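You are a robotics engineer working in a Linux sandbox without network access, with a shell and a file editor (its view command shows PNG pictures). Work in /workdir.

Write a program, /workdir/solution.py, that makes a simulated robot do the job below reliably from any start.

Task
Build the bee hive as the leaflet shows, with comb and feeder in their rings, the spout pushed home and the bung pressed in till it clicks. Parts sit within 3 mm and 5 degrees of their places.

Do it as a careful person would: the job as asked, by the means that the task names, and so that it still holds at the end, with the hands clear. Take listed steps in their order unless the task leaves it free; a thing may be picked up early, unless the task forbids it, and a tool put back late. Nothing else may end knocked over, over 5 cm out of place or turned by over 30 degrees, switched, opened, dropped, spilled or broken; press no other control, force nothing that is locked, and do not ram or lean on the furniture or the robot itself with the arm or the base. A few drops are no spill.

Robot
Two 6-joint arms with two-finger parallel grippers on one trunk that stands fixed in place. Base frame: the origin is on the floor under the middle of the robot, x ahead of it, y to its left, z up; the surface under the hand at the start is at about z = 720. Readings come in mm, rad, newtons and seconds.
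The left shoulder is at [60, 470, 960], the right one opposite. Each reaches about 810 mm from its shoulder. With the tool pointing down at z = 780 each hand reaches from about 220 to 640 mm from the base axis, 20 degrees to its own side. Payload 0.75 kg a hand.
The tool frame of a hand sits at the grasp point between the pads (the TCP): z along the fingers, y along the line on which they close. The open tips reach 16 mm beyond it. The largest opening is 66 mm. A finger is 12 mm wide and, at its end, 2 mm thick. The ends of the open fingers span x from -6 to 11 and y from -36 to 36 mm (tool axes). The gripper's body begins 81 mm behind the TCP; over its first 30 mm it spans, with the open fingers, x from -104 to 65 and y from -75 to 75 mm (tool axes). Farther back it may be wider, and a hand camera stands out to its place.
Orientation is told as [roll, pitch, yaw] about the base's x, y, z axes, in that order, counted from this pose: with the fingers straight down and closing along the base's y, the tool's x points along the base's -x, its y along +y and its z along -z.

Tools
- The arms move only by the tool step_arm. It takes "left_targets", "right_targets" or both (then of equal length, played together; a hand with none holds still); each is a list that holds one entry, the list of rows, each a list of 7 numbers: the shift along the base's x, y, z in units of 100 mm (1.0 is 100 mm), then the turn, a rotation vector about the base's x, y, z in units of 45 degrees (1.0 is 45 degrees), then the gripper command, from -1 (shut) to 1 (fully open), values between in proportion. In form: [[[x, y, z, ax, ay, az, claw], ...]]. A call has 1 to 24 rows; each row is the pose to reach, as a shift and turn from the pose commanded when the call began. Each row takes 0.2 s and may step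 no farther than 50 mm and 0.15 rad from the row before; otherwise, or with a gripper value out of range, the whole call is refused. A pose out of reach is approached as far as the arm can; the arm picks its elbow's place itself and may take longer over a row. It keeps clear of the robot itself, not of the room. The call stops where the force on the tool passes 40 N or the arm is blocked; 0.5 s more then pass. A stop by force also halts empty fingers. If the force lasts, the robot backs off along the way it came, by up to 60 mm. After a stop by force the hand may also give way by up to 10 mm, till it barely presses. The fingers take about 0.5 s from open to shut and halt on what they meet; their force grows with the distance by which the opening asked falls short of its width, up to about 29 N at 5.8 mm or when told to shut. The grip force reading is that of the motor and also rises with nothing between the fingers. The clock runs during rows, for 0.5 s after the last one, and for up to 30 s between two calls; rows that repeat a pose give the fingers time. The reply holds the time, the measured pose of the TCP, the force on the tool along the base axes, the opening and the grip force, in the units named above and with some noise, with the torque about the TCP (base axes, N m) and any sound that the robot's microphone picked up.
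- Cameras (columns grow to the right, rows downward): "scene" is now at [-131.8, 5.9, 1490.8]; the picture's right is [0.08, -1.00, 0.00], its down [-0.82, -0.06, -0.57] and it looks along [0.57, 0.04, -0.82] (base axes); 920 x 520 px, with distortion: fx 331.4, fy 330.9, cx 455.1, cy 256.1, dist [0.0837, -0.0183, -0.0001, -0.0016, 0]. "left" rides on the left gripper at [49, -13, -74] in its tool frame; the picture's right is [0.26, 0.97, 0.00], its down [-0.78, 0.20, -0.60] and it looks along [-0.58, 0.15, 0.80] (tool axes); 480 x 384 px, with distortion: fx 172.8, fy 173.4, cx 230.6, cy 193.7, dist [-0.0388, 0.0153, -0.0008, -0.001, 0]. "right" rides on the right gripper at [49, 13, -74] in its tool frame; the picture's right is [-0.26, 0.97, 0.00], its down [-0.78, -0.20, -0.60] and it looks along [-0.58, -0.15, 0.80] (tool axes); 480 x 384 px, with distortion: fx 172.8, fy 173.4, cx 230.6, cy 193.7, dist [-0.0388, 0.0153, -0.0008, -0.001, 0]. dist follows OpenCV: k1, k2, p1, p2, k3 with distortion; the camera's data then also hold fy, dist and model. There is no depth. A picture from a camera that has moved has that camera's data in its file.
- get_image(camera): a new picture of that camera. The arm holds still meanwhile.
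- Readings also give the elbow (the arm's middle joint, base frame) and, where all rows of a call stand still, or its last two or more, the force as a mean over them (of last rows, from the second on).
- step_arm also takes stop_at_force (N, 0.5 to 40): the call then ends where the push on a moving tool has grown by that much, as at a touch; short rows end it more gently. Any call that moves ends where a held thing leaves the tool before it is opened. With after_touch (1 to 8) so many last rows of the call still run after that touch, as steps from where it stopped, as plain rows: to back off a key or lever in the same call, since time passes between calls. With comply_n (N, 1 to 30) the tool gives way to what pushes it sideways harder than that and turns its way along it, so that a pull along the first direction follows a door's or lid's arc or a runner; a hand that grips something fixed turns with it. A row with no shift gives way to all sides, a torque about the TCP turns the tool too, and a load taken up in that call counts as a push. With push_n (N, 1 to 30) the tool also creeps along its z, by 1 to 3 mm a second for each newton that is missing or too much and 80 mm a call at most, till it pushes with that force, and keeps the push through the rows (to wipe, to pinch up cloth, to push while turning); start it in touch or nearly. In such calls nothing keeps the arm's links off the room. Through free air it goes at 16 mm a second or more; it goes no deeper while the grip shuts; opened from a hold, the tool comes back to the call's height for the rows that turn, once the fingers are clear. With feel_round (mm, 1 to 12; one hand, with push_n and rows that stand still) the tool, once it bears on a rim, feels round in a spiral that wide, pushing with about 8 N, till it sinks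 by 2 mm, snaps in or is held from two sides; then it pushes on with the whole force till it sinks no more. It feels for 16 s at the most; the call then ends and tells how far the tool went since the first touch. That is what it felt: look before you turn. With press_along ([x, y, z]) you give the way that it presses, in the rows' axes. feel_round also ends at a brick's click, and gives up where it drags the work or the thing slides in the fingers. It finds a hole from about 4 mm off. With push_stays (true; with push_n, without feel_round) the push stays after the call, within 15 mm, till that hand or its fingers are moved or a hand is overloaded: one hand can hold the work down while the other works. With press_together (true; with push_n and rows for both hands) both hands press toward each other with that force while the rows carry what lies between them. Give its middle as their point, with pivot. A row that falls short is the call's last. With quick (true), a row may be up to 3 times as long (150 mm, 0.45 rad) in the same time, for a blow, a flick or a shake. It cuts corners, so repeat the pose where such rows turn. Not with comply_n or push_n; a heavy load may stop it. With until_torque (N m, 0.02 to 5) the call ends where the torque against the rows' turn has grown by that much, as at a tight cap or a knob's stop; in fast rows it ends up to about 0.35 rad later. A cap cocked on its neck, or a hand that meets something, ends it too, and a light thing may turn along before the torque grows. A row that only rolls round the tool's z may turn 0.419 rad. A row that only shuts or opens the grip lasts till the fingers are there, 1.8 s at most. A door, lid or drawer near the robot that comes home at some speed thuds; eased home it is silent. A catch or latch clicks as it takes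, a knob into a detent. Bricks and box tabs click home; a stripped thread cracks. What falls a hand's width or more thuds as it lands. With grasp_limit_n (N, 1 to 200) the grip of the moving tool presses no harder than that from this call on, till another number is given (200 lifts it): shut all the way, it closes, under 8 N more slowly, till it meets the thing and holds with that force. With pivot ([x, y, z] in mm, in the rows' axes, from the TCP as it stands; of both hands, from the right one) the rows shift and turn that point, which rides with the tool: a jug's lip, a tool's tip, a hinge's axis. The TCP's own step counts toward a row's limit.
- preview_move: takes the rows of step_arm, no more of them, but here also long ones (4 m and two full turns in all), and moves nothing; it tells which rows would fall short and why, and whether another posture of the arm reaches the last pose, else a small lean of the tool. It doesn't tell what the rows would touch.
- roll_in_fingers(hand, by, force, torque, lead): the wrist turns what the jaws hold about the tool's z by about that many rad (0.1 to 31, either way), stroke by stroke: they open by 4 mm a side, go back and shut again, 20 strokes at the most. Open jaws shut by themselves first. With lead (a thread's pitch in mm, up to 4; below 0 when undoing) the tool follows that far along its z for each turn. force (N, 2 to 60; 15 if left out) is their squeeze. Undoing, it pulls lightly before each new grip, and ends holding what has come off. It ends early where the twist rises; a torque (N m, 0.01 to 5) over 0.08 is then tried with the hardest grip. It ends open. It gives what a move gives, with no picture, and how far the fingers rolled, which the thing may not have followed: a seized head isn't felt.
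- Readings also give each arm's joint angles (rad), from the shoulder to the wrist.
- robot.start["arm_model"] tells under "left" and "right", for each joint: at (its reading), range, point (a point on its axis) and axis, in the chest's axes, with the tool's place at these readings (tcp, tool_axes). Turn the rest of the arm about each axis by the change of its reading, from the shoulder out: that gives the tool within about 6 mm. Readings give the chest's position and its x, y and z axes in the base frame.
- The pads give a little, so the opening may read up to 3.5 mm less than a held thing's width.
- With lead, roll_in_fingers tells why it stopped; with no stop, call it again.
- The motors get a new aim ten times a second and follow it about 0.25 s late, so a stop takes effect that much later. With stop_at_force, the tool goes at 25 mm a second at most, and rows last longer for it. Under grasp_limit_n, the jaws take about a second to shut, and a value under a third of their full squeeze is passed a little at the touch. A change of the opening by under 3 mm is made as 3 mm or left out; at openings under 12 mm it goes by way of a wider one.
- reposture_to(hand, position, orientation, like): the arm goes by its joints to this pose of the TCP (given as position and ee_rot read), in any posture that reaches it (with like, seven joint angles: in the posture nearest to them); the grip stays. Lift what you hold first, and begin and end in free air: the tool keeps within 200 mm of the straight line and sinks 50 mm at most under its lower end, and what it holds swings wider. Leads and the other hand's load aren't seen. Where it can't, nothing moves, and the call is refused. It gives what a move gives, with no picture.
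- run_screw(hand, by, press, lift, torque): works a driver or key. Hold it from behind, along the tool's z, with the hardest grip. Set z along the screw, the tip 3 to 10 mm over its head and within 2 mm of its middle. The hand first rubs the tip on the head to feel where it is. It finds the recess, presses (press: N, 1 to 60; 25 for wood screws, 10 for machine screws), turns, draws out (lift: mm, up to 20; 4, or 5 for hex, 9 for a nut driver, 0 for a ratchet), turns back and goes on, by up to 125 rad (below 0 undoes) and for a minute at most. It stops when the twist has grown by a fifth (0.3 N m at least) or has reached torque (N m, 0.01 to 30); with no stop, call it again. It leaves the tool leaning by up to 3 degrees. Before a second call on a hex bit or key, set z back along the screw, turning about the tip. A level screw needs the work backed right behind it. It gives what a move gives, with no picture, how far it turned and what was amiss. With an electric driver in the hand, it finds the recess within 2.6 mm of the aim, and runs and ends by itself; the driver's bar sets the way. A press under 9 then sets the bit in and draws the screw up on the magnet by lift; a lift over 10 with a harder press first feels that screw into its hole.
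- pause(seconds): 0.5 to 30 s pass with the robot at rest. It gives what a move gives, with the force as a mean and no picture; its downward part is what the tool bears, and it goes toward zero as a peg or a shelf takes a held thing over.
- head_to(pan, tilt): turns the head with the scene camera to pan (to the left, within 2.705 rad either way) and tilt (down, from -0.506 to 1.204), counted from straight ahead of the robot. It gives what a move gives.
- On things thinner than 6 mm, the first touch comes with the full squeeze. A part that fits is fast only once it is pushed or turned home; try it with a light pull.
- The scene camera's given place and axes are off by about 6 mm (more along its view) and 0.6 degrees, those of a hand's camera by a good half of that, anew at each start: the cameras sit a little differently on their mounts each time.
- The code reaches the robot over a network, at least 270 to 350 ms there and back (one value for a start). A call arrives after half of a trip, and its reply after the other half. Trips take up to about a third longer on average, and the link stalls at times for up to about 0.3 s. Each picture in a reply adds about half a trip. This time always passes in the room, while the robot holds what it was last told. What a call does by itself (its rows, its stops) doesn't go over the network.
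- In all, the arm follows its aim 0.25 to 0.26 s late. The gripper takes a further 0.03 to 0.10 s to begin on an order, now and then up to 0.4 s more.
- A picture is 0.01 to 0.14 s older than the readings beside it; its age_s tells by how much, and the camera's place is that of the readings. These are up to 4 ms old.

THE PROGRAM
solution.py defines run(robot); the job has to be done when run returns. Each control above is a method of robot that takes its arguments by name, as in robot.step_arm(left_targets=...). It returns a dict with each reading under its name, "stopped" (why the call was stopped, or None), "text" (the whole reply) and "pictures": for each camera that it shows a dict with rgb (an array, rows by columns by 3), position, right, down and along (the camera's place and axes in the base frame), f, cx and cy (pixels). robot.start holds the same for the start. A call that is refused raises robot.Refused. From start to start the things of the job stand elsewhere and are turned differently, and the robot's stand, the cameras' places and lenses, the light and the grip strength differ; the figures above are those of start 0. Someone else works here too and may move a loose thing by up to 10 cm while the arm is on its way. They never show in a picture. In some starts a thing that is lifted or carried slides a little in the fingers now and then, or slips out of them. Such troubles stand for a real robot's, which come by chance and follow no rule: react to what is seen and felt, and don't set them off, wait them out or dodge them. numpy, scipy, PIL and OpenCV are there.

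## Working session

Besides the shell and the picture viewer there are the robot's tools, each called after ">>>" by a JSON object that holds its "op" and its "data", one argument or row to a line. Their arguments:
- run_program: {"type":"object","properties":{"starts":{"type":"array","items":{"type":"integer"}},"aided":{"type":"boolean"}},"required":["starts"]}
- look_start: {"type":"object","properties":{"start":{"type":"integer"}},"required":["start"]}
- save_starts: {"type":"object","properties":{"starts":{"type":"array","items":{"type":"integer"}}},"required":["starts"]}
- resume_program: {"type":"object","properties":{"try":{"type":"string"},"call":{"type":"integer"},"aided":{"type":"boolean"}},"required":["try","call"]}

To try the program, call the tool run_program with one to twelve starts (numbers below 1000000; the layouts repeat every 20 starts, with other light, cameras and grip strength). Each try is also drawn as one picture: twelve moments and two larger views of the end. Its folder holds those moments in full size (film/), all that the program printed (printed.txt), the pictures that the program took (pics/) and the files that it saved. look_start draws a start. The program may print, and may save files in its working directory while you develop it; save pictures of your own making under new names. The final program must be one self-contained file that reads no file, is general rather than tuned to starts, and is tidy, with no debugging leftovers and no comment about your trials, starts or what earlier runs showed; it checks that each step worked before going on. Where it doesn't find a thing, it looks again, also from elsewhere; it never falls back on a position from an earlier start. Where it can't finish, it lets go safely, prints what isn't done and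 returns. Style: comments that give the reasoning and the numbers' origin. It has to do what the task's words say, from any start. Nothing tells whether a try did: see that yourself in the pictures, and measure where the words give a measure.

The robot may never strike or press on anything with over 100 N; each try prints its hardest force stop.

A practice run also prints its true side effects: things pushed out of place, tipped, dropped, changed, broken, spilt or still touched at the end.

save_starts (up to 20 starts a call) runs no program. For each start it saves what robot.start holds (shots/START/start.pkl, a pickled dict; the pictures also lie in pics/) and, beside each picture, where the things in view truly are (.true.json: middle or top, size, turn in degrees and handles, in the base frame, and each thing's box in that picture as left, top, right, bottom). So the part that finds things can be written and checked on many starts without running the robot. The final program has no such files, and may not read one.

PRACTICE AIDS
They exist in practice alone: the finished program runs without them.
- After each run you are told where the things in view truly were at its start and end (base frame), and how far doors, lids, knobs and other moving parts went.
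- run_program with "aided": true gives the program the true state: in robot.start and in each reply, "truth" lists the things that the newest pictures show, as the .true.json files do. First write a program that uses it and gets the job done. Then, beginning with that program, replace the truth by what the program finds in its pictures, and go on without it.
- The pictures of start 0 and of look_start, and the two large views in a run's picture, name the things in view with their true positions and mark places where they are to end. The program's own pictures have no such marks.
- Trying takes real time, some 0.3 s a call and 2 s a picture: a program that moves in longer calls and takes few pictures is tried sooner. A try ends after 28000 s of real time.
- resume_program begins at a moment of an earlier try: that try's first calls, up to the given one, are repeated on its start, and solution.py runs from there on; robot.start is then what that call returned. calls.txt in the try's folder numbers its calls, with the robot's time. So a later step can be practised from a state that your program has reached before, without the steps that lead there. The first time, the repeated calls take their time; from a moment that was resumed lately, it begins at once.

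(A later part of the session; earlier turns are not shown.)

```bash
cd /workdir/dev; cat ed.py; cat > k16.py <<'E'
"""k16.py run n[:name] ...: outline of the arms' blockers at the part's depth, over the picture"""
from lib import *
tiles=[]
for a in sys.argv[1:]:
    run,n,nm=a.split(':'); R=Run(run); p=R.pic(int(n))
    e=[e for e in R.tracks if e['n']==int(n) and nm in e['name']][0]
    w=R.world(e); name=e['name']; T=w.relative(p.camera+' camera',name)[0]; si=w.sight(p,name)
    c3=apply(T,SHAPES[name].centre); c=p.pixels(c3); h=70; size=480; k=size/2/h
    M=np.array([[k,0,size/2-c[0]*k],[0,k,size/2-c[1]*k]])
    im=cv2.warpAffine(p.rgb[:,:,::-1].astype(np.uint8),M,(size,size),flags=cv2.INTER_CUBIC)
    im=np.clip(255*(im/255.)**.6,0,255).astype(np.uint8)
    uv=(np.stack(np.meshgrid(np.arange(0,size,3),np.arange(0,size,3)),-1).reshape(-1,2)-M[:,2])/k
    xy=cv2.undistortPoints(uv[:,None].astype(float),p.K,p.dist)[:,0]; pts=unit(np.c_[xy,np.ones(len(xy))])*(norm(c3)+25)
    view=inv(w.pose(p.camera+' camera'))
    B=Solids([(view@T_,rows) for T_,rows in w.groups([*SHAPES],**({'margin':1.5} if 'margin' in World.groups.__code__.co_varnames else {}))])
    m=cv2.resize(B.hide(pts,0*Z).reshape(160,160).astype(np.uint8),(size,size),interpolation=cv2.INTER_NEAREST)
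    cv2.drawContours(im,cv2.findContours(m,cv2.RETR_LIST,cv2.CHAIN_APPROX_NONE)[0],-1,(0,255,0),1)
    cv2.putText(im,f'{run} {n} {p.camera} {name}',(4,16),0,.5,(255,255,255),1); tiles.append(im)
while len(tiles)%3: tiles.append(tiles[0]*0)
cv2.imwrite('v.png',np.vstack([np.hstack(tiles[i:i+3]) for i in range(0,len(tiles),3)]))
E
grep -n "track.*spout" ../runs/026_start41/notes.txt | sed -n 1,30p | cut -c1-90 | tail -12; python3 k16.py 026_start50:400:bung 026_start50:401:bung 026_start41:139:spout 026_start49:387:bung 026_start49:388:bung 026_start50:355:bung
```

```text
def sub(f,a,b,n=1):
    p='/workdir/'+(f if '/' in f else 'src/'+f); s=open(p).read(); assert s.count(a)>=1 and (n==0 or s.count(a)==n),(f,s.count(a),a[:60]); open(p,'w').write(s.replace(a,b))
def span(f,a,b,new):
    p='/workdir/'+(f if '/' in f else 'src/'+f); s=open(p).read(); i=s.index(a); j=s.index(b,i) if b else len(s); open(p,'w').write(s[:i]+new+s[j:])
173:[163]   track left spout FAIL met 0.00 sc 0.00 sh 0.00 chi -1 r [0. 0. 0.] [0. 0. 0.]
174:[163]   track left spout FAIL met 0.00 sc 0.01 sh 0.07 chi -1 r [0. 0. 0.] [0. 0. 0.]
175:[163]   track left spout FAIL met 0.00 sc 0.01 sh 0.06 chi -1 r [0. 0. 0.] [0. 0. 0.]
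178:[168]   track left spout FAIL met 0.00 sc 0.01 sh 0.06 chi -1 r [0. 0. 0.] [0. 0. 0.]
179:[168]   track left spout FAIL met 0.00 sc 0.01 sh 0.06 chi -1 r [0. 0. 0.] [0. 0. 0.]
180:[168]   track left spout FAIL met 0.00 sc 0.00 sh 0.05 chi -1 r [0. 0. 0.] [0. 0. 0.]
184:[176]   track left spout ok met 0.40 sc 0.40 sh 1.00 chi 0 r [ 0.3  0.6 -0.5] [ 0.6 -0
189:[178]   track left spout ok met 0.45 sc 0.54 sh 1.00 chi 0 r [-0.3 -0.6 -0.2] [-0.1 -0
195:[187]   track right spout FAIL met 0.00 sc 0.00 sh 0.00 chi -1 r [0. 0. 0.] [0. 0. 0.]
196:[187]   track right spout FAIL met 0.00 sc 0.00 sh 0.00 chi -1 r [0. 0. 0.] [0. 0. 0.]
197:[187]   track right spout FAIL met 0.00 sc 0.01 sh 0.04 chi -1 r [0. 0. 0.] [0. 0. 0.]
198:[188]   track left spout FAIL met 0.00 sc 0.01 sh 0.06 chi -1 r [0. 0. 0.] [0. 0. 0.]
```

View /workdir/dev/v.png

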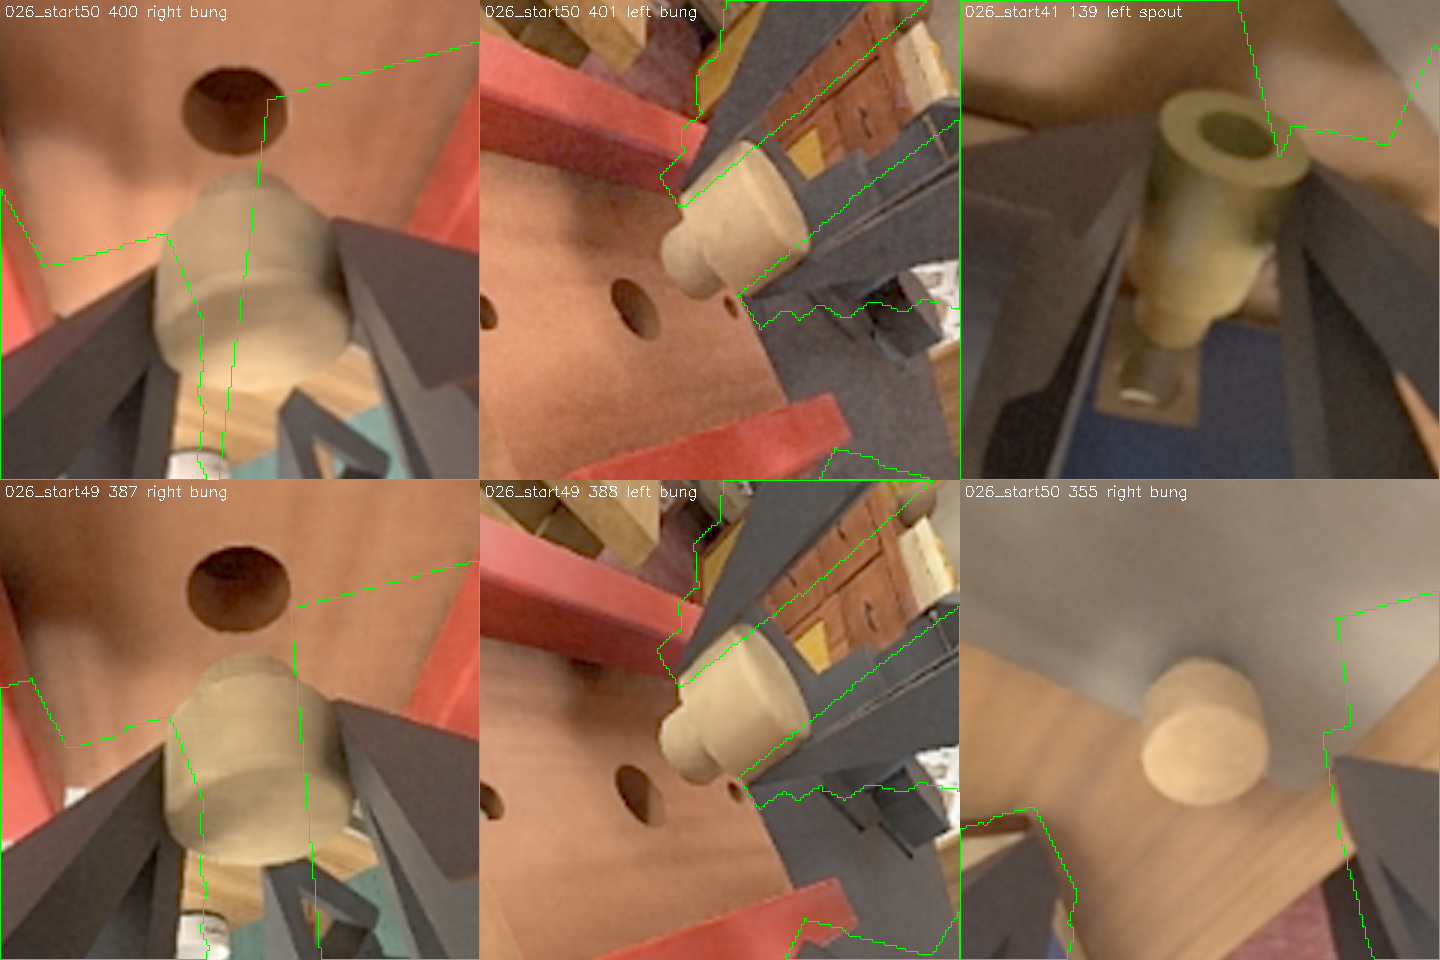

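```bash
cd /workdir/dev; cat > t.py <<'E'
from ed import *
span('d_arm.py','def arm_solids','def hand_points','''def arm_solids(side, q, opening):
    """The arm as groups for Solids; the links are cylinders of 45 mm radius."""
    points, _, tool = links(side, q)
    hand = list(GRIPPER)
    cuts = (16, 10, 4, -2, -8, -14, -22, -32, -45, -75)
    for z1, z0 in zip(cuts, cuts[1:]):
        width, thickness = finger_size((z0 + z1) / 2)
        hand += [box(PAD[0, 3] - width, PAD[0, 3] + width, s * opening / 2, s * (opening / 2 + thickness),
                     z0 - 1, z1) for s in (-1, 1)]
    return [(tool, hand)] + [(pose(aligning(Z, b - a), a), [post(0, 0, 45, -30, norm(b - a) + 30)])
                             for a, b in (points[1:3], points[2:4])]


''')
sub('e_world.py','def groups(self, leave_out=(), margin=0):','def groups(self, leave_out=()):')
sub('e_world.py','self.opening[side], margin)','self.opening[side])')
sub('e_world.py','self.groups((name, *BOARDS), margin=1.5)','self.groups((name, *BOARDS))')
E
python3 t.py; python3 k16.py 026_start50:400:bung 026_start50:401:bung 026_start41:139:spout 026_start49:387:bung 026_start49:388:bung 026_start50:355:bung
```

```text
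(no output)
```

View /workdir/dev/v.png

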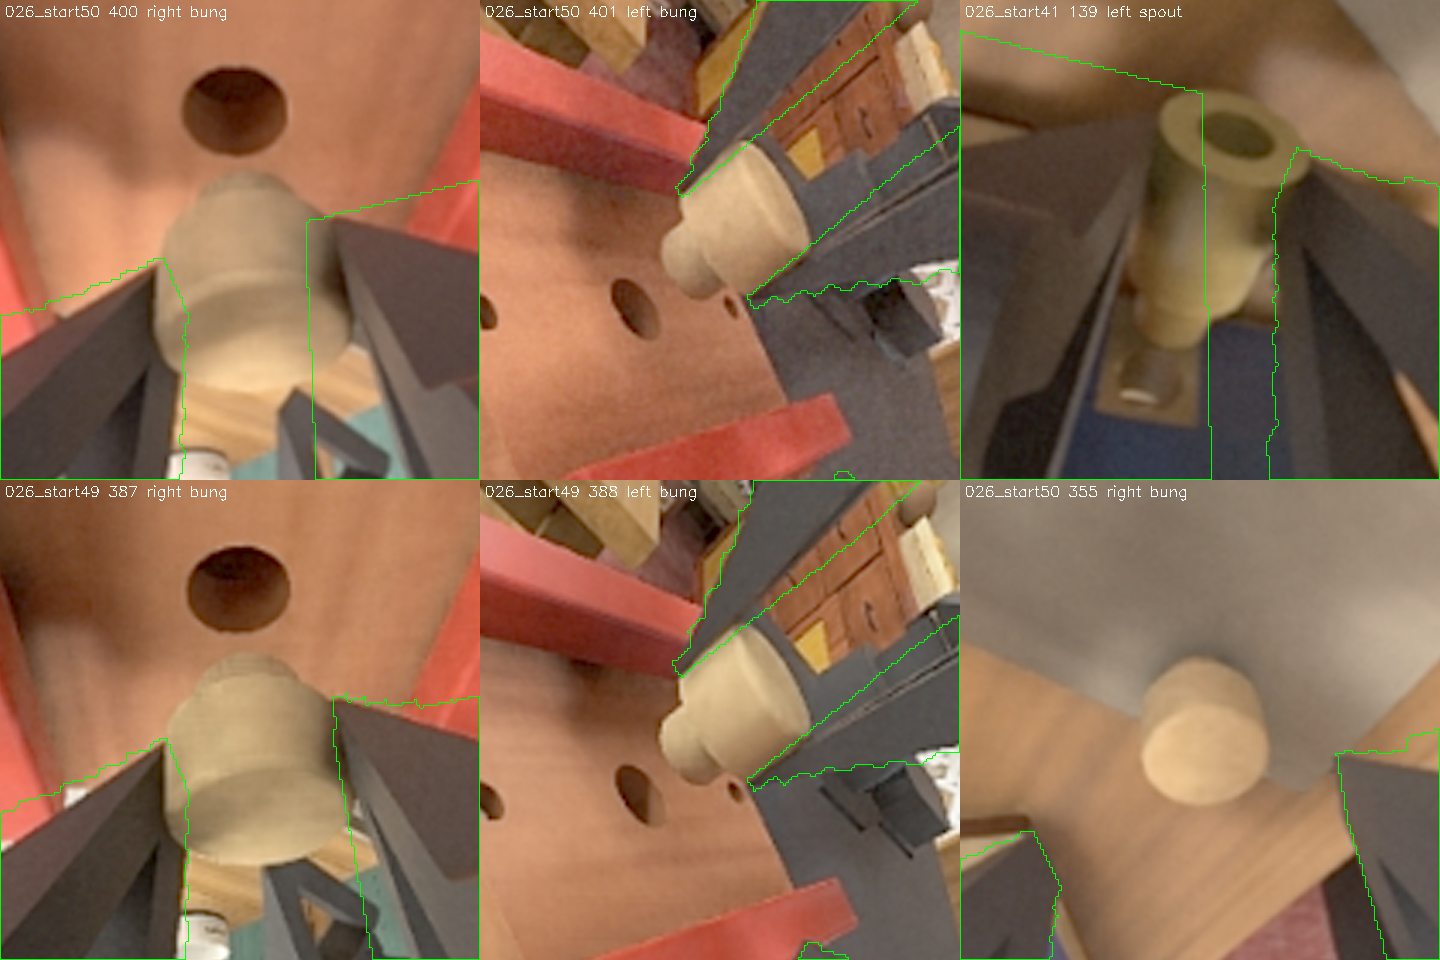

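```bash
cd /workdir/dev; cat > t.py <<'E'
from ed import *
sub('d_arm.py','''        hand += [box(PAD[0, 3] - width, PAD[0, 3] + width, s * opening / 2, s * (opening / 2 + thickness),
                     z0 - 1, z1) for s in (-1, 1)]
''','''        recess = 8 * (z1 < -20)     # the fingers' roots leave the camera's view free
        hand += [box(PAD[0, 3] - width, PAD[0, 3] + width,
                     s * (opening / 2 + recess), s * (opening / 2 + thickness), z0 - 1, z1) for s in (-1, 1)]
''')
E
python3 t.py; grep -n "track.*\(feeder\|comb\)" ../runs/026_start53/notes.txt | cut -c1-80 | tail -32 | awk 'NR%2' ; python3 k16.py 026_start50:400:bung 026_start41:139:spout 026_start49:387:bung
```

```text
23:[6]   track scene comb ok met 0.51 sc 0.24 sh 1.00 chi 0 r [-1.6  2.3  6.4] [
31:[16]   track left comb FAIL met 0.14 sc 0.02 sh 0.95 chi -1 r [0. 0. 0.] [0. 
34:[16]   track left comb ok met 0.54 sc 0.33 sh 1.00 chi 0 r [ 0.9  3.3 -0.7] [
36:[16]   track left comb ok met 0.53 sc 0.34 sh 1.00 chi 0 r [ 1.5  3.8 -0.8] [
44:[37]   track right feeder ok met 0.79 sc 0.48 sh 1.00 chi 1 r [1.4 0.4 0.6] [
89:[81]   track right comb ok met 0.46 sc 0.35 sh 0.92 chi 0 r [-0.5  0.4  0.1] 
93:[84]   track right comb ok met 0.47 sc 0.34 sh 0.91 chi 0 r [-1.  -0.9  0.5] 
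101:[90]   track left comb ok met 0.49 sc 0.42 sh 1.00 chi 0 r [-0.7 -0.5  0.2] 
319:[267]   track right feeder ok met 0.73 sc 0.46 sh 1.00 chi 0 r [ 0.1 -0.1 -0
331:[276]   track right feeder ok met 0.70 sc 0.31 sh 0.78 chi 3 r [ 2.4  0.2 -0
341:[281]   track left feeder ok met 0.42 sc 0.49 sh 0.70 chi 2 r [-1.2 -1.1 -1.
349:[285]   track left feeder ok met 0.57 sc 0.49 sh 1.00 chi 1 r [-1.8 -0.2  1.
```

View /workdir/dev/v.png

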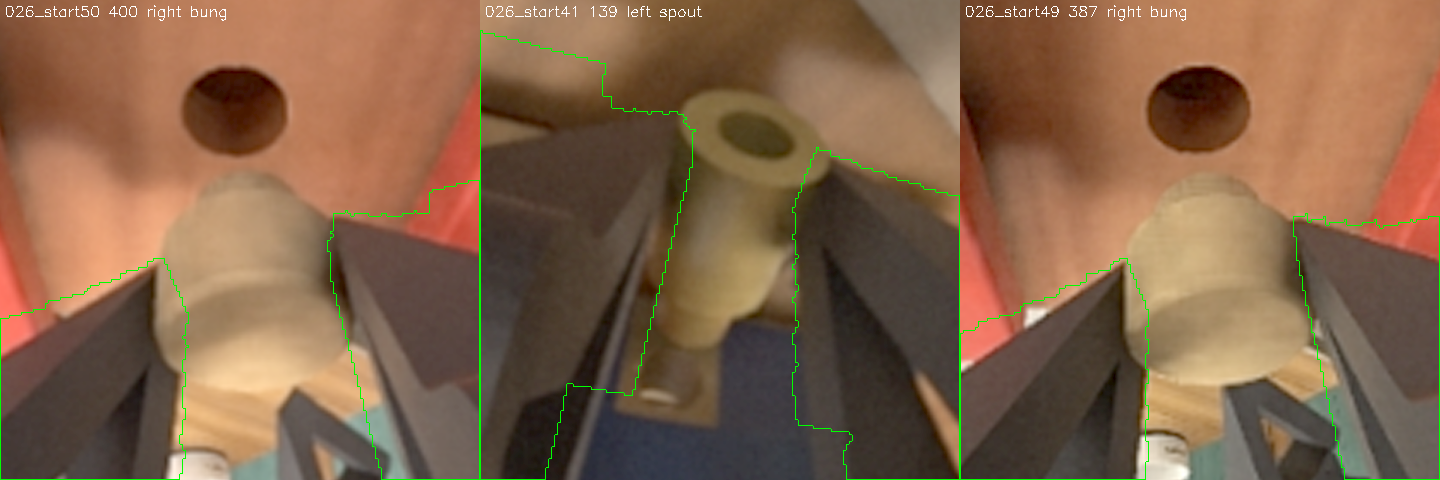

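```bash
cd /workdir/dev; cat > k17.py <<'E'
"""k17.py name run:n ...: free fit of a part, drawn thinly"""
from lib import *
name=sys.argv[1]; tiles=[]
for a in sys.argv[2:]:
    run,n=a.split(':'); R=Run(run); p=R.pic(int(n))
    e=[e for e in R.tracks if e['n']==int(n) and name==e['name']][0]
    w=R.world(e); T=w.relative(p.camera+' camera',name)[0]; si=w.sight(p,name)
    d=spread(3,4,shift(*SHAPES[name].centre))
    T,_,_,met=max((si.fit(U,d) for U in [T]+si.hunt(T,d,10)),key=lambda f:f[3])
    c3=apply(T,SHAPES[name].centre); c=p.pixels(c3); h=1.45*SHAPES[name].radius*p.K[0,0]*norm(c3)/c3[2]**2+3; size=480; k=size/2/h
    M=np.array([[k,0,size/2-c[0]*k],[0,k,size/2-c[1]*k]])
    im=cv2.warpAffine(p.rgb[:,:,::-1].astype(np.uint8),M,(size,size),flags=cv2.INTER_CUBIC)
    for u in p.pixels(apply(T,si.edges(T)[0][:,:3])): cv2.circle(im,tuple(int(round(x*8)) for x in M@np.r_[u,1]),10,(0,255,0),-1,cv2.LINE_AA,3)
    cv2.putText(im,f'{run} {n} {p.camera} met {met:.2f} d {norm(c3):.0f}',(4,16),0,.5,(255,255,255),1); tiles.append(im)
while len(tiles)%3: tiles.append(tiles[0]*0)
cv2.imwrite('v.png',np.vstack([np.hstack(tiles[i:i+3]) for i in range(0,len(tiles),3)]))
E
for r in 36 38 40 42 53; do grep "track.* bung" ../runs/026_start$r/notes.txt | tail -9 | awk '{printf "%s%s:%s ",$1,$3,$5}'; echo; done; python3 k17.py bung 026_start50:400 026_start50:401 026_start49:387 026_start49:388 026_start49:397 026_start50:355
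```

```text
[32]right:ok [322]left:ok [334]right:ok [335]left:ok [337]right:ok [342]right:ok [345]left:ok [346]right:ok [357]left:ok 
[31]right:ok [330]right:ok [338]left:ok [339]right:ok [341]left:ok [346]left:ok [349]right:ok [350]left:ok [361]right:ok 
[411]right:ok [421]left:ok [422]right:FAIL [422]right:ok [424]left:ok [429]left:ok [432]right:ok [433]left:ok [444]left:ok 
[304]left:ok [305]right:FAIL [305]right:FAIL [305]right:FAIL [307]left:ok [312]left:ok [315]right:ok [316]left:ok [327]right:ok 
[314]right:ok [316]right:ok [327]left:ok [328]right:ok [330]left:ok [335]left:ok [338]right:ok [339]left:ok [350]right:ok 
```

View /workdir/dev/v.png

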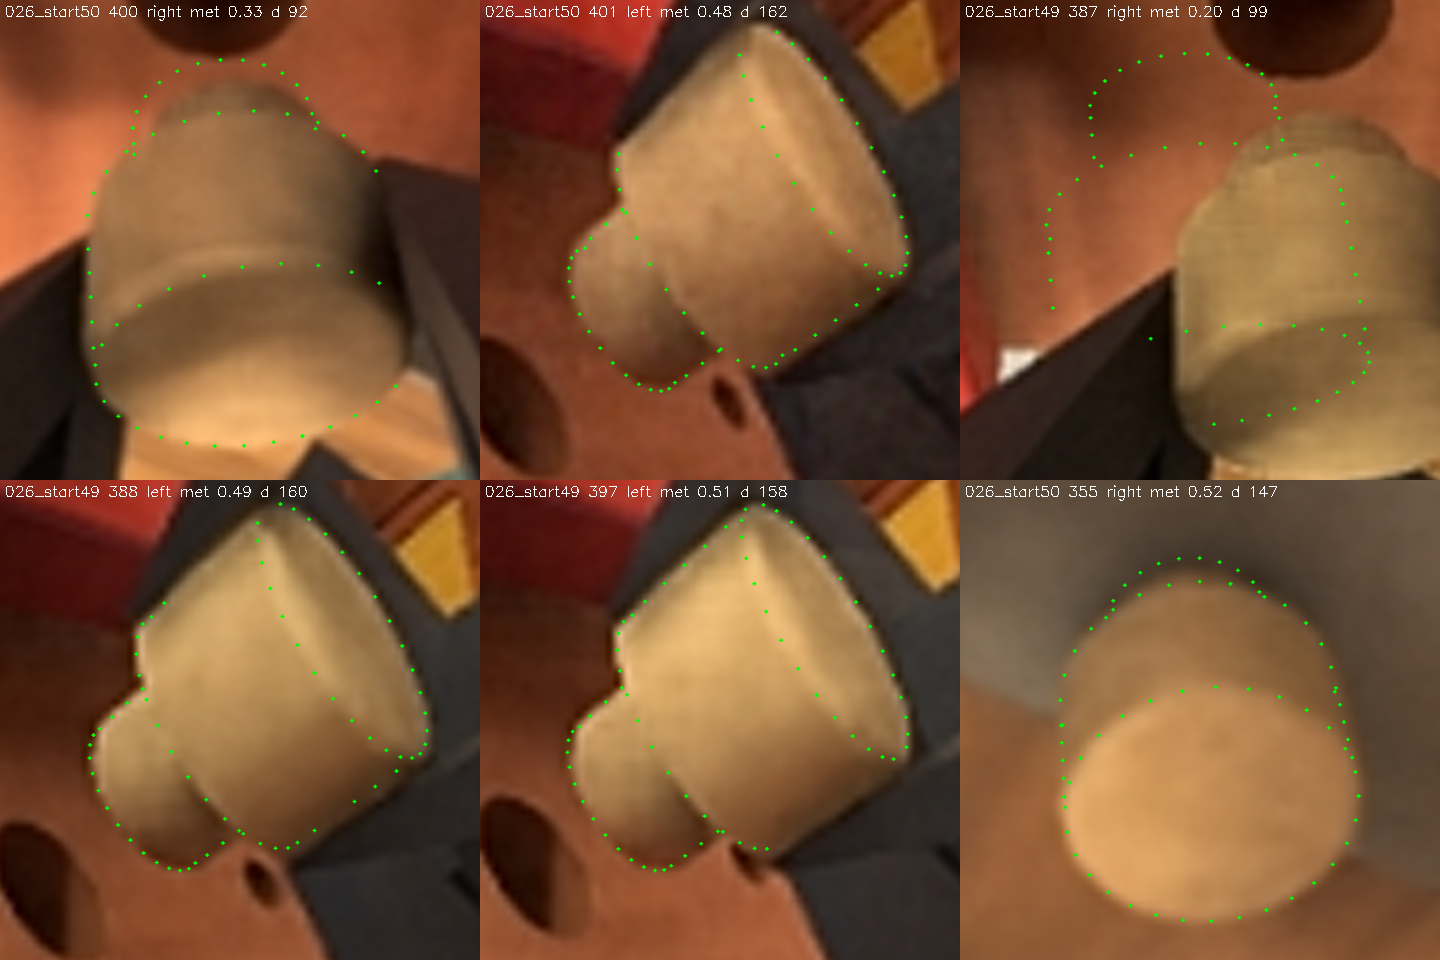

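```bash
cd /workdir/dev; cat > k18.py <<'E'
from lib import *
import built
name='bung'; data=[]
for run in '026_start36 026_start38 026_start40 026_start42 026_start53 025_start24 025_start27 025_start28 025_start32 025_start37 025_start39'.split():
    R=Run(run); seen=set()
    for e in R.tracks:
        if e['name']==name and e['cam']!='scene' and e['n'] not in seen and e['n']>100:
            seen.add(e['n']); w=R.world(e); 
            if w.parent[name]=='lid' or (w.parent[name] and w.pose(name)[2,3]<w.pose('lid')[2,3]+18): continue
            p=R.pic(e['n']); T=w.relative(p.camera+' camera',name)[0]; si=w.sight(p,name)
            d=spread(1.5,2,shift(*SHAPES[name].centre))
            T,_,_,met=max((si.fit(U,d) for U in [T]+si.hunt(T,d,5)),key=lambda f:f[3]); p.maps=None
            if met>.33: data.append((si,T,'own' if w.parent[name]==p.camera else 'watch' if w.parent[name] else 'table'))
print(collections.Counter(k for *_,k in data))
def shape(x):
    rt,c1,rs,zs,R1,R2,zt,rtop=x
    return round_shape('cork',[(rt,0,rs,c1),(rs,c1,rs,zs),(R1,zs,R2,zt),(R2,zt,rtop,28)])
def ev(sh):
    out=collections.defaultdict(list)
    for si,T,k in data:
        si.shape=sh; U,_,_,met=si.fit(T,spread(3,3,shift(*sh.centre)),(2,1.5,1.2)); out[k].append(met)
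    return {k:round(float(np.mean(v)),3) for k,v in out.items()}
print('now',ev(SHAPES[name]))
x=np.array([7.8,1.5,9,12,13.9,13.9,27,13.0]); f=lambda x:sum(ev(shape(x)).values()); best=f(x)
for step in (.6,.4,.25):
    for i in (0,1,2,3,4,6,7):
        for s in (1,-1):
            while True:
                y=x.copy(); y[i]+=s*step
                if y[6]>27.9 or y[1]<.2: break
                v=f(y)
                if v<=best: break
                x,best=y,v
    print(x,ev(shape(x)),flush=True)
E
time python3 k18.py; python3 - <<'E'
import json
print([t for t in json.load(open('/workdir/shots/0/pics/000_scene.true.json'))['things'] if 'bung' in t['name']])
E
```

```text
Counter({'watch': 22, 'table': 17, 'own': 9})
now {'table': 0.532, 'watch': 0.45, 'own': 0.441}
[ 7.8  1.5  9.  12.  13.9 13.9 27.6 11.8] {'table': 0.555, 'watch': 0.468, 'own': 0.47}
[ 7.4  1.1  9.  12.  13.9 13.9 27.6 11.8] {'table': 0.557, 'watch': 0.479, 'own': 0.463}
[ 7.65  1.1   9.   12.25 13.9  13.9  27.6  11.8 ] {'table': 0.553, 'watch': 0.483, 'own': 0.468}
[{'name': 'cork bung', 'centre': [333.0, -184.0, 742.0], 'size': [28.0, 28.0, 28.0], 'yaw': -111.0, 'tilt': 0, 'foot_top_z': [728.0, 756.0], 'box': [533, 270, 546, 283]}]
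real	0m15.371s
user	0m14.780s
sys	0m0.607s
```

```bash
cd /workdir/dev; cat > k19.py <<'E'
"""k19.py name [runs]: replays the pictures of a held part through the current filter; error of part minus base against the truth"""
from lib import *
name=sys.argv[1]; inv_={v:k for k,v in NAMES.items()}; base=SEATS[name][0]; base='first yellow frame' if 'yellow' in base else base
runs=sys.argv[2:] or [os.path.basename(d) for d in sorted(glob.glob('/workdir/runs/02[56]_*'))]; errs=[]; oks=collections.Counter()
for run in runs:
    R=Run(run); held=[e for e in R.tracks if e['name'] not in SIDES and R.world(e).parent.get(name) in SIDES and R.world(e).parent.get(SEATS[name][0],0) not in (*SIDES,0)] 
    held=[e for e in held if e['name']!=name or R.world(e).pose(name)[2,3]>0]
    st=[e for e in R.log if e['kind']=='state' and e['step']==3+list(SEATS).index(name)]
    held=[e for e in held if st and e['n']>st[0]['n'] and e['name'] not in SEATS.keys()-set(SEATS)|{name}]
    if not held: continue
    j=job_at(run,3+list(SEATS).index(name)); j.world=R.world(held[0]); side=j.world.parent[name]; out=''; first_=True; old={e['n']:e for e in R.tracks}; bad=''
    class Rb:
        def get_image(s,camera): e,f=R.pics[s.n]; return {'pictures':{camera:dict(e['pic'],rgb=cv2.imread(f)[:,:,::-1])}}
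    j.robot=Rb()
    for e in R.log:
        if e['kind']!='call' or e['n']<held[0]['n']: continue
        if e['f']!='get_image':
            o=j.world.opening[side]; j.take(e['rep'])
            if abs(j.world.opening[side]-o)>3: break
            continue
        cam=e['kw']['camera']; j.robot.n=e['n']; z=j.to_go(name)
        if norm(z)>BEFORE[name]+25: j.see_hive(j.picture(cam),(1,5)); continue
        ok=j.look_again(side,name) if cam!=side and (first_ or z[2]<GUIDE[name]+1.5) else j.see(cam,name); first_=False; oks[cam==side,ok]+=1
        tr=e['rep'].get('truth') or []; a=[t for t in tr if t['name']==inv_[name]]; b=[t for t in tr if t['name']=='hive floor']
        if a and b:
            w=j.world; true=np.array(a[0]['centre'])-b[0]['centre']; est=apply(w.pose(name),SHAPES[name].centre*(0,0,1) if name!='comb' else 15*Z)-apply(w.pose('floor'),np.array([0,-15,18.5]))
            if name=='bung':
                b=[t for t in tr if t['name']=='hive lid']
                if not b: continue
                true=np.array(a[0]['centre'])-b[0]['centre']; est=apply(w.pose(name),14*Z)-apply(w.pose('lid'),15.75*Z)
            d=est-true; errs.append(d); out+=' %s%s(%.1f,%.1f,%.1f)'%('O' if cam==side else 'W','' if ok else '!',*d)
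    print(run[1:3]+run[9:],out[:230],flush=True)
errs=np.array(errs); print('rms',np.sqrt((errs**2).mean(0)),'mean',errs.mean(0),dict(oks))
E
time python3 k19.py bung
```

```text
2524  W(-0.4,-0.7,-0.4) O(0.0,-0.3,0.4) W(0.4,0.5,0.0)
2527  W(-0.3,-1.2,0.9) O(-1.0,-1.0,0.3) W(0.5,-1.3,-0.1)
2528  W(1.2,0.6,1.1) O(-0.0,-0.8,-0.2) W(1.0,0.6,-0.1)
2532  W(0.1,-0.1,0.2) O(-0.2,-0.2,-0.1) W(-0.0,-0.9,0.1)
2535 
2536  W(-0.6,3.7,-1.0) W(-0.6,2.6,-0.8) O(-0.1,0.2,0.7) W(-0.0,1.7,0.3)
2537  W(1.1,0.1,0.2) O(0.5,-0.6,-0.4) W(0.6,0.8,-0.3)
2539  W(0.3,-0.2,0.6) O(-0.0,-0.1,-0.2) W(0.0,-1.5,0.3)
2623 
2636  W(0.8,2.5,-0.9) W(0.7,2.6,0.2) O(1.6,0.8,0.3) W(0.7,1.3,0.3) W(0.2,0.8,-0.2)
2638  W(-0.4,-2.0,-1.3) O(0.6,0.2,0.5) W(0.1,-1.1,0.0) W(-0.1,-0.5,0.2)
2640  W(-0.0,-0.9,-0.1) O(-1.6,-1.8,2.9) W(0.0,0.7,0.3) W(0.9,0.4,0.0)
2642  W(-0.3,0.3,1.2) O!(-1.0,-1.0,1.2) W(-0.3,-0.2,0.6) W(1.3,-0.7,0.3)
2646 
2649  W(-1.5,-2.1,-0.6) O(-0.0,-0.9,-0.0) W(-0.9,-0.3,-0.1) W(-1.0,-0.8,-0.3) O(1.0,0.5,-0.6) W(-0.4,-0.7,-0.3) W(-0.6,0.6,0.8) W(0.4,-1.4,-0.7) O(1.2,0.1,0.2) W(0.7,-0.2,-0.4) W(-0.0,0.2,0.3) W(0.6,-1.2,-0.1) O(1.1,-0.1,0.1) W(0.8,-0.
2650  W(-2.0,-2.3,-0.2) O!(-2.0,-2.6,-0.2) W(-1.5,-1.8,-0.3) W(-1.2,-2.1,-1.3) O!(-1.5,-1.9,-1.8) W(-1.7,-1.9,-1.0) W(-1.3,-2.5,-0.4) W(-0.7,-2.7,-1.8) O!(-0.7,-3.3,-2.0) W(-1.0,-3.5,-2.2) W(-1.4,-3.3,-1.6) W(-1.6,-3.7,-1.8) O!(-1.1,-3
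2653  W(1.2,1.2,-0.0) O(0.1,0.3,-0.4) W(0.1,0.8,0.5) W(0.6,0.0,0.0)
rms [0.92 1.71 1.01] mean [-0.26 -0.88 -0.37] {(False, True): 80, (True, True): 20, (True, False): 9}
real	0m34.711s
user	0m55.748s
sys	0m0.906s
```

```bash
cd /workdir/dev; cat > t.py <<'E'
from ed import *
sub('b_shapes.py',"""    edges = [circle(0, 0, z, r) for r0, z0, r1, z1 in tiers for r, z in ((r0, z0), (r1, z1))]
""","""    edges = [circle(0, 0, z, r) for r, z in np.unique(np.reshape(tiers, (-1, 2)), axis=0)]
""")
sub('b_shapes.py',"""round_shape('cork', [(9, 0, 9, BUNG_SHANK), (13.8, BUNG_SHANK, 13.8, BUNG_H)]),""",
"""round_shape('cork', [(7.6, 0, 9, 1.2), (9, 1.2, 9, BUNG_SHANK), (13.9, BUNG_SHANK, 13.9, BUNG_H - 0.5)]),""")
E
python3 t.py; python3 k19.py bung | tail -5 | cut -c1-200 & 
python3 k17.py bung 026_start50:365 026_start50:400 026_start42:305 026_start40:422 026_start50:364 026_start50:355; wait
```

```text
2646 
2649  W(-0.9,-0.9,-0.4) O(0.3,-0.3,-0.2) W(-0.7,0.0,-0.1) W(-0.8,-0.5,0.1) O(0.2,-0.5,0.4) W(-0.2,-0.8,-0.3) W(-0.7,0.5,0.9) W(0.5,-0.9,-0.2) O(0.9,-0.0,0.3) W(0.5,-0.3,-0.3) W(-0.2,0.0,0.3) W(0.6,-0.
2650  W(-1.4,-1.8,-0.4) O(-0.6,-0.5,0.1) W(-0.3,-0.1,0.4) W(-0.1,-0.4,-0.1) O(-0.3,0.3,-0.5) W(-0.6,0.1,-0.1) W(0.1,-0.0,0.9) W(0.7,-0.1,-0.3) O(0.9,-0.2,-0.3) W(0.7,-0.5,-0.8) W(0.4,-0.1,0.0) W(-0.0,
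2653  W(1.1,1.2,0.2) O(0.0,0.3,-0.1) W(0.1,0.8,0.7) W(0.8,0.0,0.1)
rms [0.62 0.77 0.52] mean [0.2  0.01 0.03] {(False, True): 80, (True, True): 27, (True, False): 2}
```

View /workdir/dev/v.png

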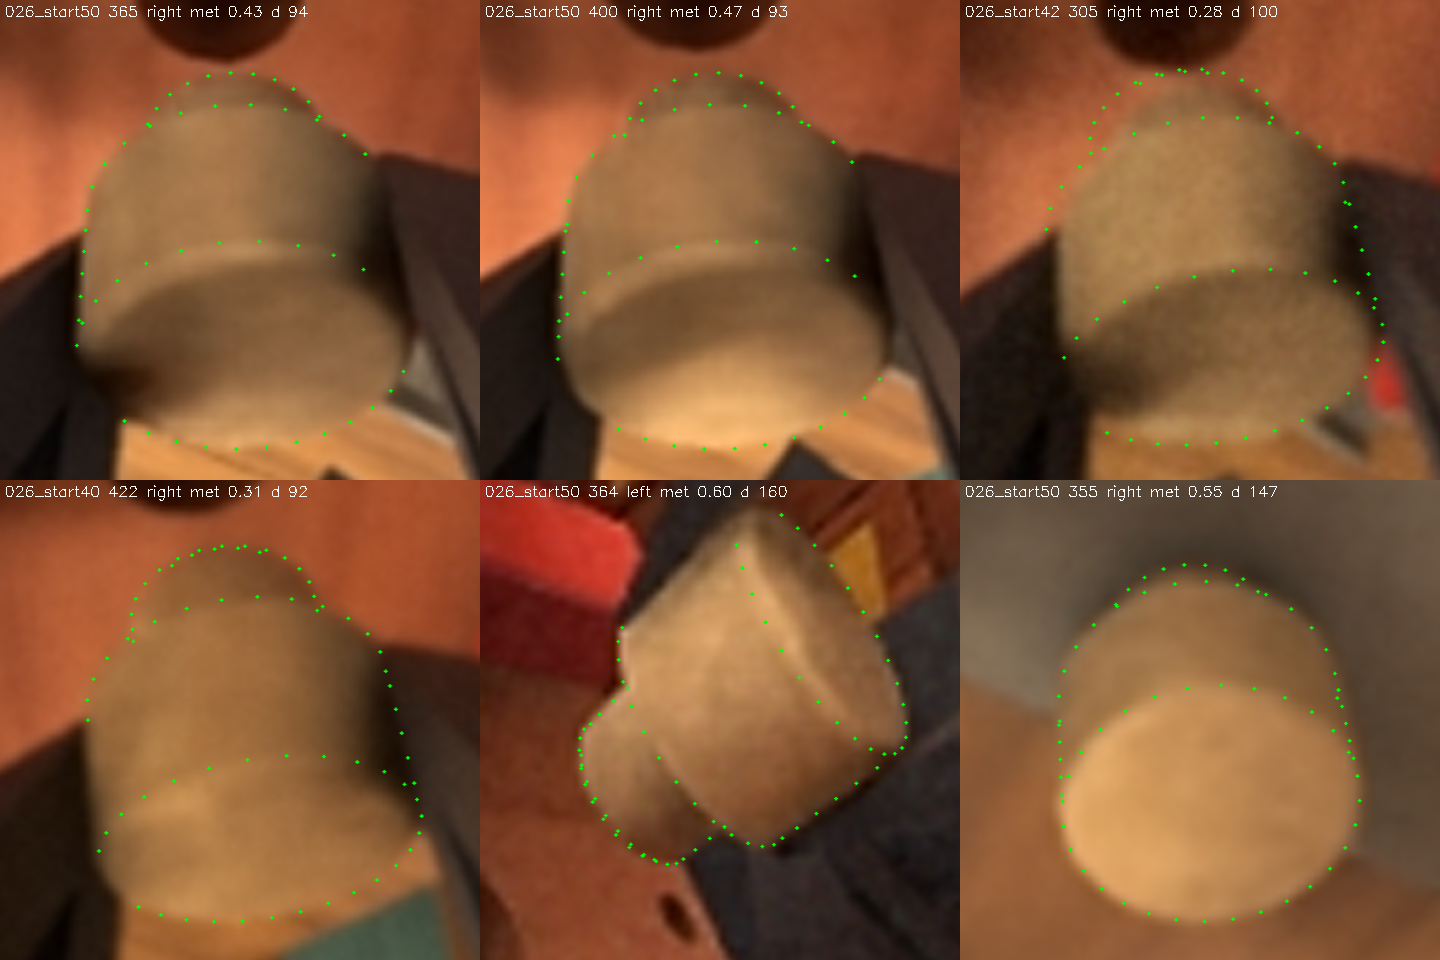

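```bash
cd /workdir/runs; cat 02[56]_*/notes.txt | grep "track \(left\|right\).* ok " | python3 -c "
import sys,re,collections,numpy as np
d=collections.defaultdict(list)
for l in sys.stdin:
    m=re.search(r'\[(\d+)\]\s+track \w+ (.*) ok met (\S+) sc (\S+) sh (\S+) chi (\S+)',l); d[m[2]].append([float(x) for x in m.groups()[2:]]+[int(m[1])])
for k,v in d.items():
    v=np.array(v); lo=v[v[:,0]<.36]; print(k,len(v),'met pct',np.percentile(v[:,0],[1,5,20,50]).round(2),'low',len(lo),'early',(lo[:,4]<45).sum(),lo[:8,[0,1,3,4]].round(2).tolist())
"; cd ../dev; ./n.sh 026_start34 7 30 all | grep -v search | cut -c1-130 | head -40
```

```text
left 24 met pct [0.71 0.72 0.76 0.81] low 0 early 0 []
right 24 met pct [0.69 0.69 0.74 0.8 ] low 0 early 0 []
blue frame 769 met pct [0.38 0.43 0.49 0.59] low 3 early 1 [[0.31, 0.58, 6.0, 211.0], [0.32, 0.57, 9.0, 222.0], [0.24, 0.33, 33.0, 8.0]]
green frame 517 met pct [0.39 0.45 0.52 0.59] low 2 early 0 [[0.33, 0.48, 4.0, 248.0], [0.35, 0.31, 12.0, 288.0]]
floor 702 met pct [0.37 0.4  0.47 0.55] low 0 early 0 []
comb 197 met pct [0.26 0.28 0.35 0.44] low 40 early 3 [[0.33, 0.42, 1.0, 76.0], [0.32, 0.51, 0.0, 84.0], [0.32, 0.43, 1.0, 14.0], [0.32, 0.36, 0.0, 99.0], [0.34, 0.48, 0.0, 100.0], [0.33, 0.33, 0.0, 115.0], [0.27, 0.42, 9.0, 118.0], [0.35, 0.33, 1.0, 119.0]]
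spout 195 met pct [0.31 0.37 0.44 0.54] low 6 early 2 [[0.31, 0.36, 2.0, 17.0], [0.33, 0.38, 0.0, 137.0], [0.29, 0.32, 1.0, 143.0], [0.31, 0.36, 1.0, 156.0], [0.35, 0.38, 8.0, 17.0], [0.35, 0.33, 3.0, 131.0]]
lid 358 met pct [0.32 0.36 0.43 0.5 ] low 17 early 0 [[0.32, 0.59, 1.0, 336.0], [0.35, 0.64, 1.0, 359.0], [0.33, 0.56, 1.0, 362.0], [0.32, 0.54, 1.0, 365.0], [0.33, 0.57, 1.0, 373.0], [0.34, 0.67, 4.0, 311.0], [0.25, 0.47, 10.0, 360.0], [0.34, 0.49, 28.0, 290.0]]
first yellow frame 592 met pct [0.36 0.39 0.43 0.52] low 5 early 1 [[0.33, 0.53, 1.0, 240.0], [0.33, 0.36, 5.0, 288.0], [0.33, 0.35, 3.0, 292.0], [0.28, 0.56, 32.0, 26.0], [0.31, 0.37, 3.0, 261.0]]
second yellow frame 569 met pct [0.36 0.39 0.45 0.52] low 6 early 0 [[0.35, 0.47, 26.0, 284.0], [0.27, 0.36, 10.0, 335.0], [0.27, 0.33, 7.0, 337.0], [0.33, 0.4, 2.0, 370.0], [0.34, 0.37, 0.0, 373.0], [0.31, 0.33, 3.0, 286.0]]
feeder 221 met pct [0.32 0.36 0.48 0.58] low 10 early 0 [[0.33, 0.33, 6.0, 314.0], [0.32, 0.47, 4.0, 54.0], [0.31, 0.45, 0.0, 68.0], [0.34, 0.45, 3.0, 68.0], [0.35, 0.58, 0.0, 72.0], [0.35, 0.59, 0.0, 72.0], [0.32, 0.48, 0.0, 75.0], [0.3, 0.42, 0.0, 82.0]]
bung 478 met pct [0.24 0.3  0.4  0.48] low 45 early 1 [[0.28, 0.41, 20.0, 390.0], [0.31, 0.28, 9.0, 379.0], [0.22, 0.37, 0.0, 401.0], [0.34, 0.32, 21.0, 459.0], [0.28, 0.32, 16.0, 464.0], [0.3, 0.33, 8.0, 469.0], [0.35, 0.35, 1.0, 361.0], [0.21, 0.35, 0.0, 380.0]]
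[8]   track left blue frame ok met 0.24 sc 0.33 sh 0.90 chi 33 r [ 14.2 -37.1  13.7] [-8.6 -1.  -3.4]
[10]   track left green frame FAIL met 0.50 sc 0.50 sh 0.88 chi 69 r [-29.8   8.3   9.5] [ 4.3  3.7 -5.2]
[10]   track left green frame ok met 0.52 sc 0.50 sh 0.80 chi 11 r [-2.3 -0.4 13.7] [-4.6 -3.7 -1.7]
[10]   track left green frame ok met 0.52 sc 0.50 sh 0.80 chi 11 r [-1.8 -6.1 13.7] [-4.6 -3.7 -1.7]
[12]   track left floor FAIL met 0.58 sc 0.54 sh 0.97 chi 128 r [ 15.5   4.5 -12.7] [ 1.2 -6.1 -2. ]
[12]   track left floor FAIL met 0.33 sc 0.29 sh 0.97 chi -1
[14]   track left comb ok met 0.25 sc 0.46 sh 1.00 chi 34 r [  0.2 -18.3  -3. ] [-3.7  2.1 10.2]
[17]   track left spout FAIL met 0.44 sc 0.47 sh 1.00 chi 44 r [-1.3  9.7 -6. ] [-5.  -3.9 -2.9]
[17]   track left spout ok met 0.44 sc 0.46 sh 1.00 chi 6 r [-1.2 -1.8 -0.2] [-3.5 -3.7  0. ]
[17]   track left spout ok met 0.42 sc 0.48 sh 1.00 chi 4 r [ 2.9 -1.6  0.4] [-3.5 -3.8 -0.5]
[17]   track left spout ok met 0.42 sc 0.47 sh 1.00 chi 20 r [-9.5  5.6 -0.6] [ 5.8 -3.9  4.6]
[17]   track left spout ok met 0.42 sc 0.48 sh 1.00 chi 5 r [-5.1  1.2 -0.8] [2.5 4.  0.9]
[19]   track left bung FAIL met 0.11 sc 0.10 sh 1.00 chi -1
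[19]   track left bung FAIL met 0.22 sc 0.38 sh 1.00 chi -1
[19]   track left bung FAIL met 0.23 sc 0.38 sh 1.00 chi -1
[22]   track right lid ok met 0.48 sc 0.68 sh 0.85 chi 25 r [32.3 -1.6 -2.5] [ 3.5 -0.9 -3.6]
[24]   track right first yellow frame FAIL met 0.58 sc 0.67 sh 0.93 chi 55 r [10.5 -0.5 13.3] [ 3.8  3.2 -0.3]
[24]   track right first yellow frame ok met 0.59 sc 0.68 sh 0.93 chi 33 r [ 4.9  8.5 13.3] [-3.8 -3.4  0.8]
[24]   track right first yellow frame ok met 0.59 sc 0.68 sh 0.93 chi 33 r [ 5.7  7.8 13.3] [-3.8 -3.3 -0.2]
[24]   track right first yellow frame FAIL met 0.59 sc 0.68 sh 0.93 chi 36 r [  1.5 -11.3  13.3] [3.6 3.6 7.3]
[24]   track right first yellow frame FAIL met 0.59 sc 0.68 sh 0.93 chi 38 r [ 10.2 -11.4  13.3] [ 3.5  3.7 11.3]
[26]   track right second yellow frame FAIL met 0.26 sc 0.37 sh 0.97 chi -1
[26]   track right second yellow frame ok met 0.55 sc 0.58 sh 0.98 chi 8 r [ 1.1  0.5 -2.6] [ 1.6  0.1 -0.2]
[26]   track right second yellow frame ok met 0.55 sc 0.58 sh 0.98 chi 8 r [ 0.6  0.6 -2.6] [ 1.6  0.1 -0.2]
[26]   track right second yellow frame ok met 0.55 sc 0.58 sh 0.98 chi 8 r [ 0.9  0.9 -2.6] [ 1.6  0.1 -0.2]
[26]   track right second yellow frame ok met 0.55 sc 0.59 sh 0.97 chi 8 r [-0.7  0.8 -2.7] [ 1.4  0.2 -4.1]
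[28]   track right floor FAIL met 0.27 sc 0.42 sh 0.91 chi 56 r [-17.8   2.5  -1.6] [ 1.6  2.9 -1.4]
[28]   track right floor ok met 0.67 sc 0.62 sh 0.92 chi 21 r [-6.9 -2.5 -7.6] [ 1.9 -0.4  2.1]
[28]   track right floor ok met 0.67 sc 0.62 sh 0.91 chi 22 r [ -0.5 -11.3  -7.6] [ 1.9 -0.4  1.1]
[28]   track right floor ok met 0.67 sc 0.62 sh 0.91 chi 21 r [-7.2 -4.6 -7.6] [ 1.9 -0.4 -0.4]
[28]   track right floor ok met 0.66 sc 0.62 sh 0.92 chi 23 r [ -7.4 -11.   -7.5] [ 2.  -0.4 -0.4]
[30]   track right feeder FAIL met 0.14 sc 0.08 sh 1.00 chi -1
[30]   track right feeder ok met 0.56 sc 0.63 sh 1.00 chi 0 r [ 0.5  2.1 -0.7] [-0.4  0.2  5.5]
[30]   track right feeder ok met 0.55 sc 0.61 sh 1.00 chi 0 r [ 0.8  2.2 -0.9] [-0.4  0.1 10.8]
[30]   track right feeder ok met 0.55 sc 0.63 sh 1.00 chi 0 r [ 0.3  2.6 -0.8] [-0.3  0.2  5.7]
[30]   track right feeder ok met 0.55 sc 0.62 sh 1.00 chi 0 r [ 2.8  4.9 -0.8] [-0.5 -0.  12.5]
```

```bash
cd /workdir/dev; python3 rp.py 026_start34 8:blue -f; python3 - <<'E'
import sys; sys.argv=['x']
from lib import *
R=Run('026_start34'); e=[e for e in R.tracks if e['n']==8][0]; w=R.world(e)
tr=true_poses([c for c in R.log if c['kind']=='call' and c['n']==8][0]['rep']['truth'])
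for k in tr:
    if k in w.local: print(k,(w.pose(k)-tr[k])[:3,3].round(1),round(wrap(heading(w.pose(k)[:3,0])-heading(tr[k][:3,0]))))
E
```

```text
floor [-32.  -11.5   0.5] 0
comb [-32.5 -14.5  -0. ] 91
blue frame [-30.7 -12.7   0.5] 0
spout [-31.1 -13.8  -0. ] 43
green frame [-32.3 -12.9  -0. ] -1
first yellow frame [ -92.7 -201.2    0.5] 77
second yellow frame [ 29.1 180.7   0.5] -77
feeder [-31.4 -10.8   0. ] -90
lid [-30.5 -11.2  -2.9] 0
bung [-31.  -10.9   0. ] -54
first board [ -25.  -608.3   -0. ] 1
```

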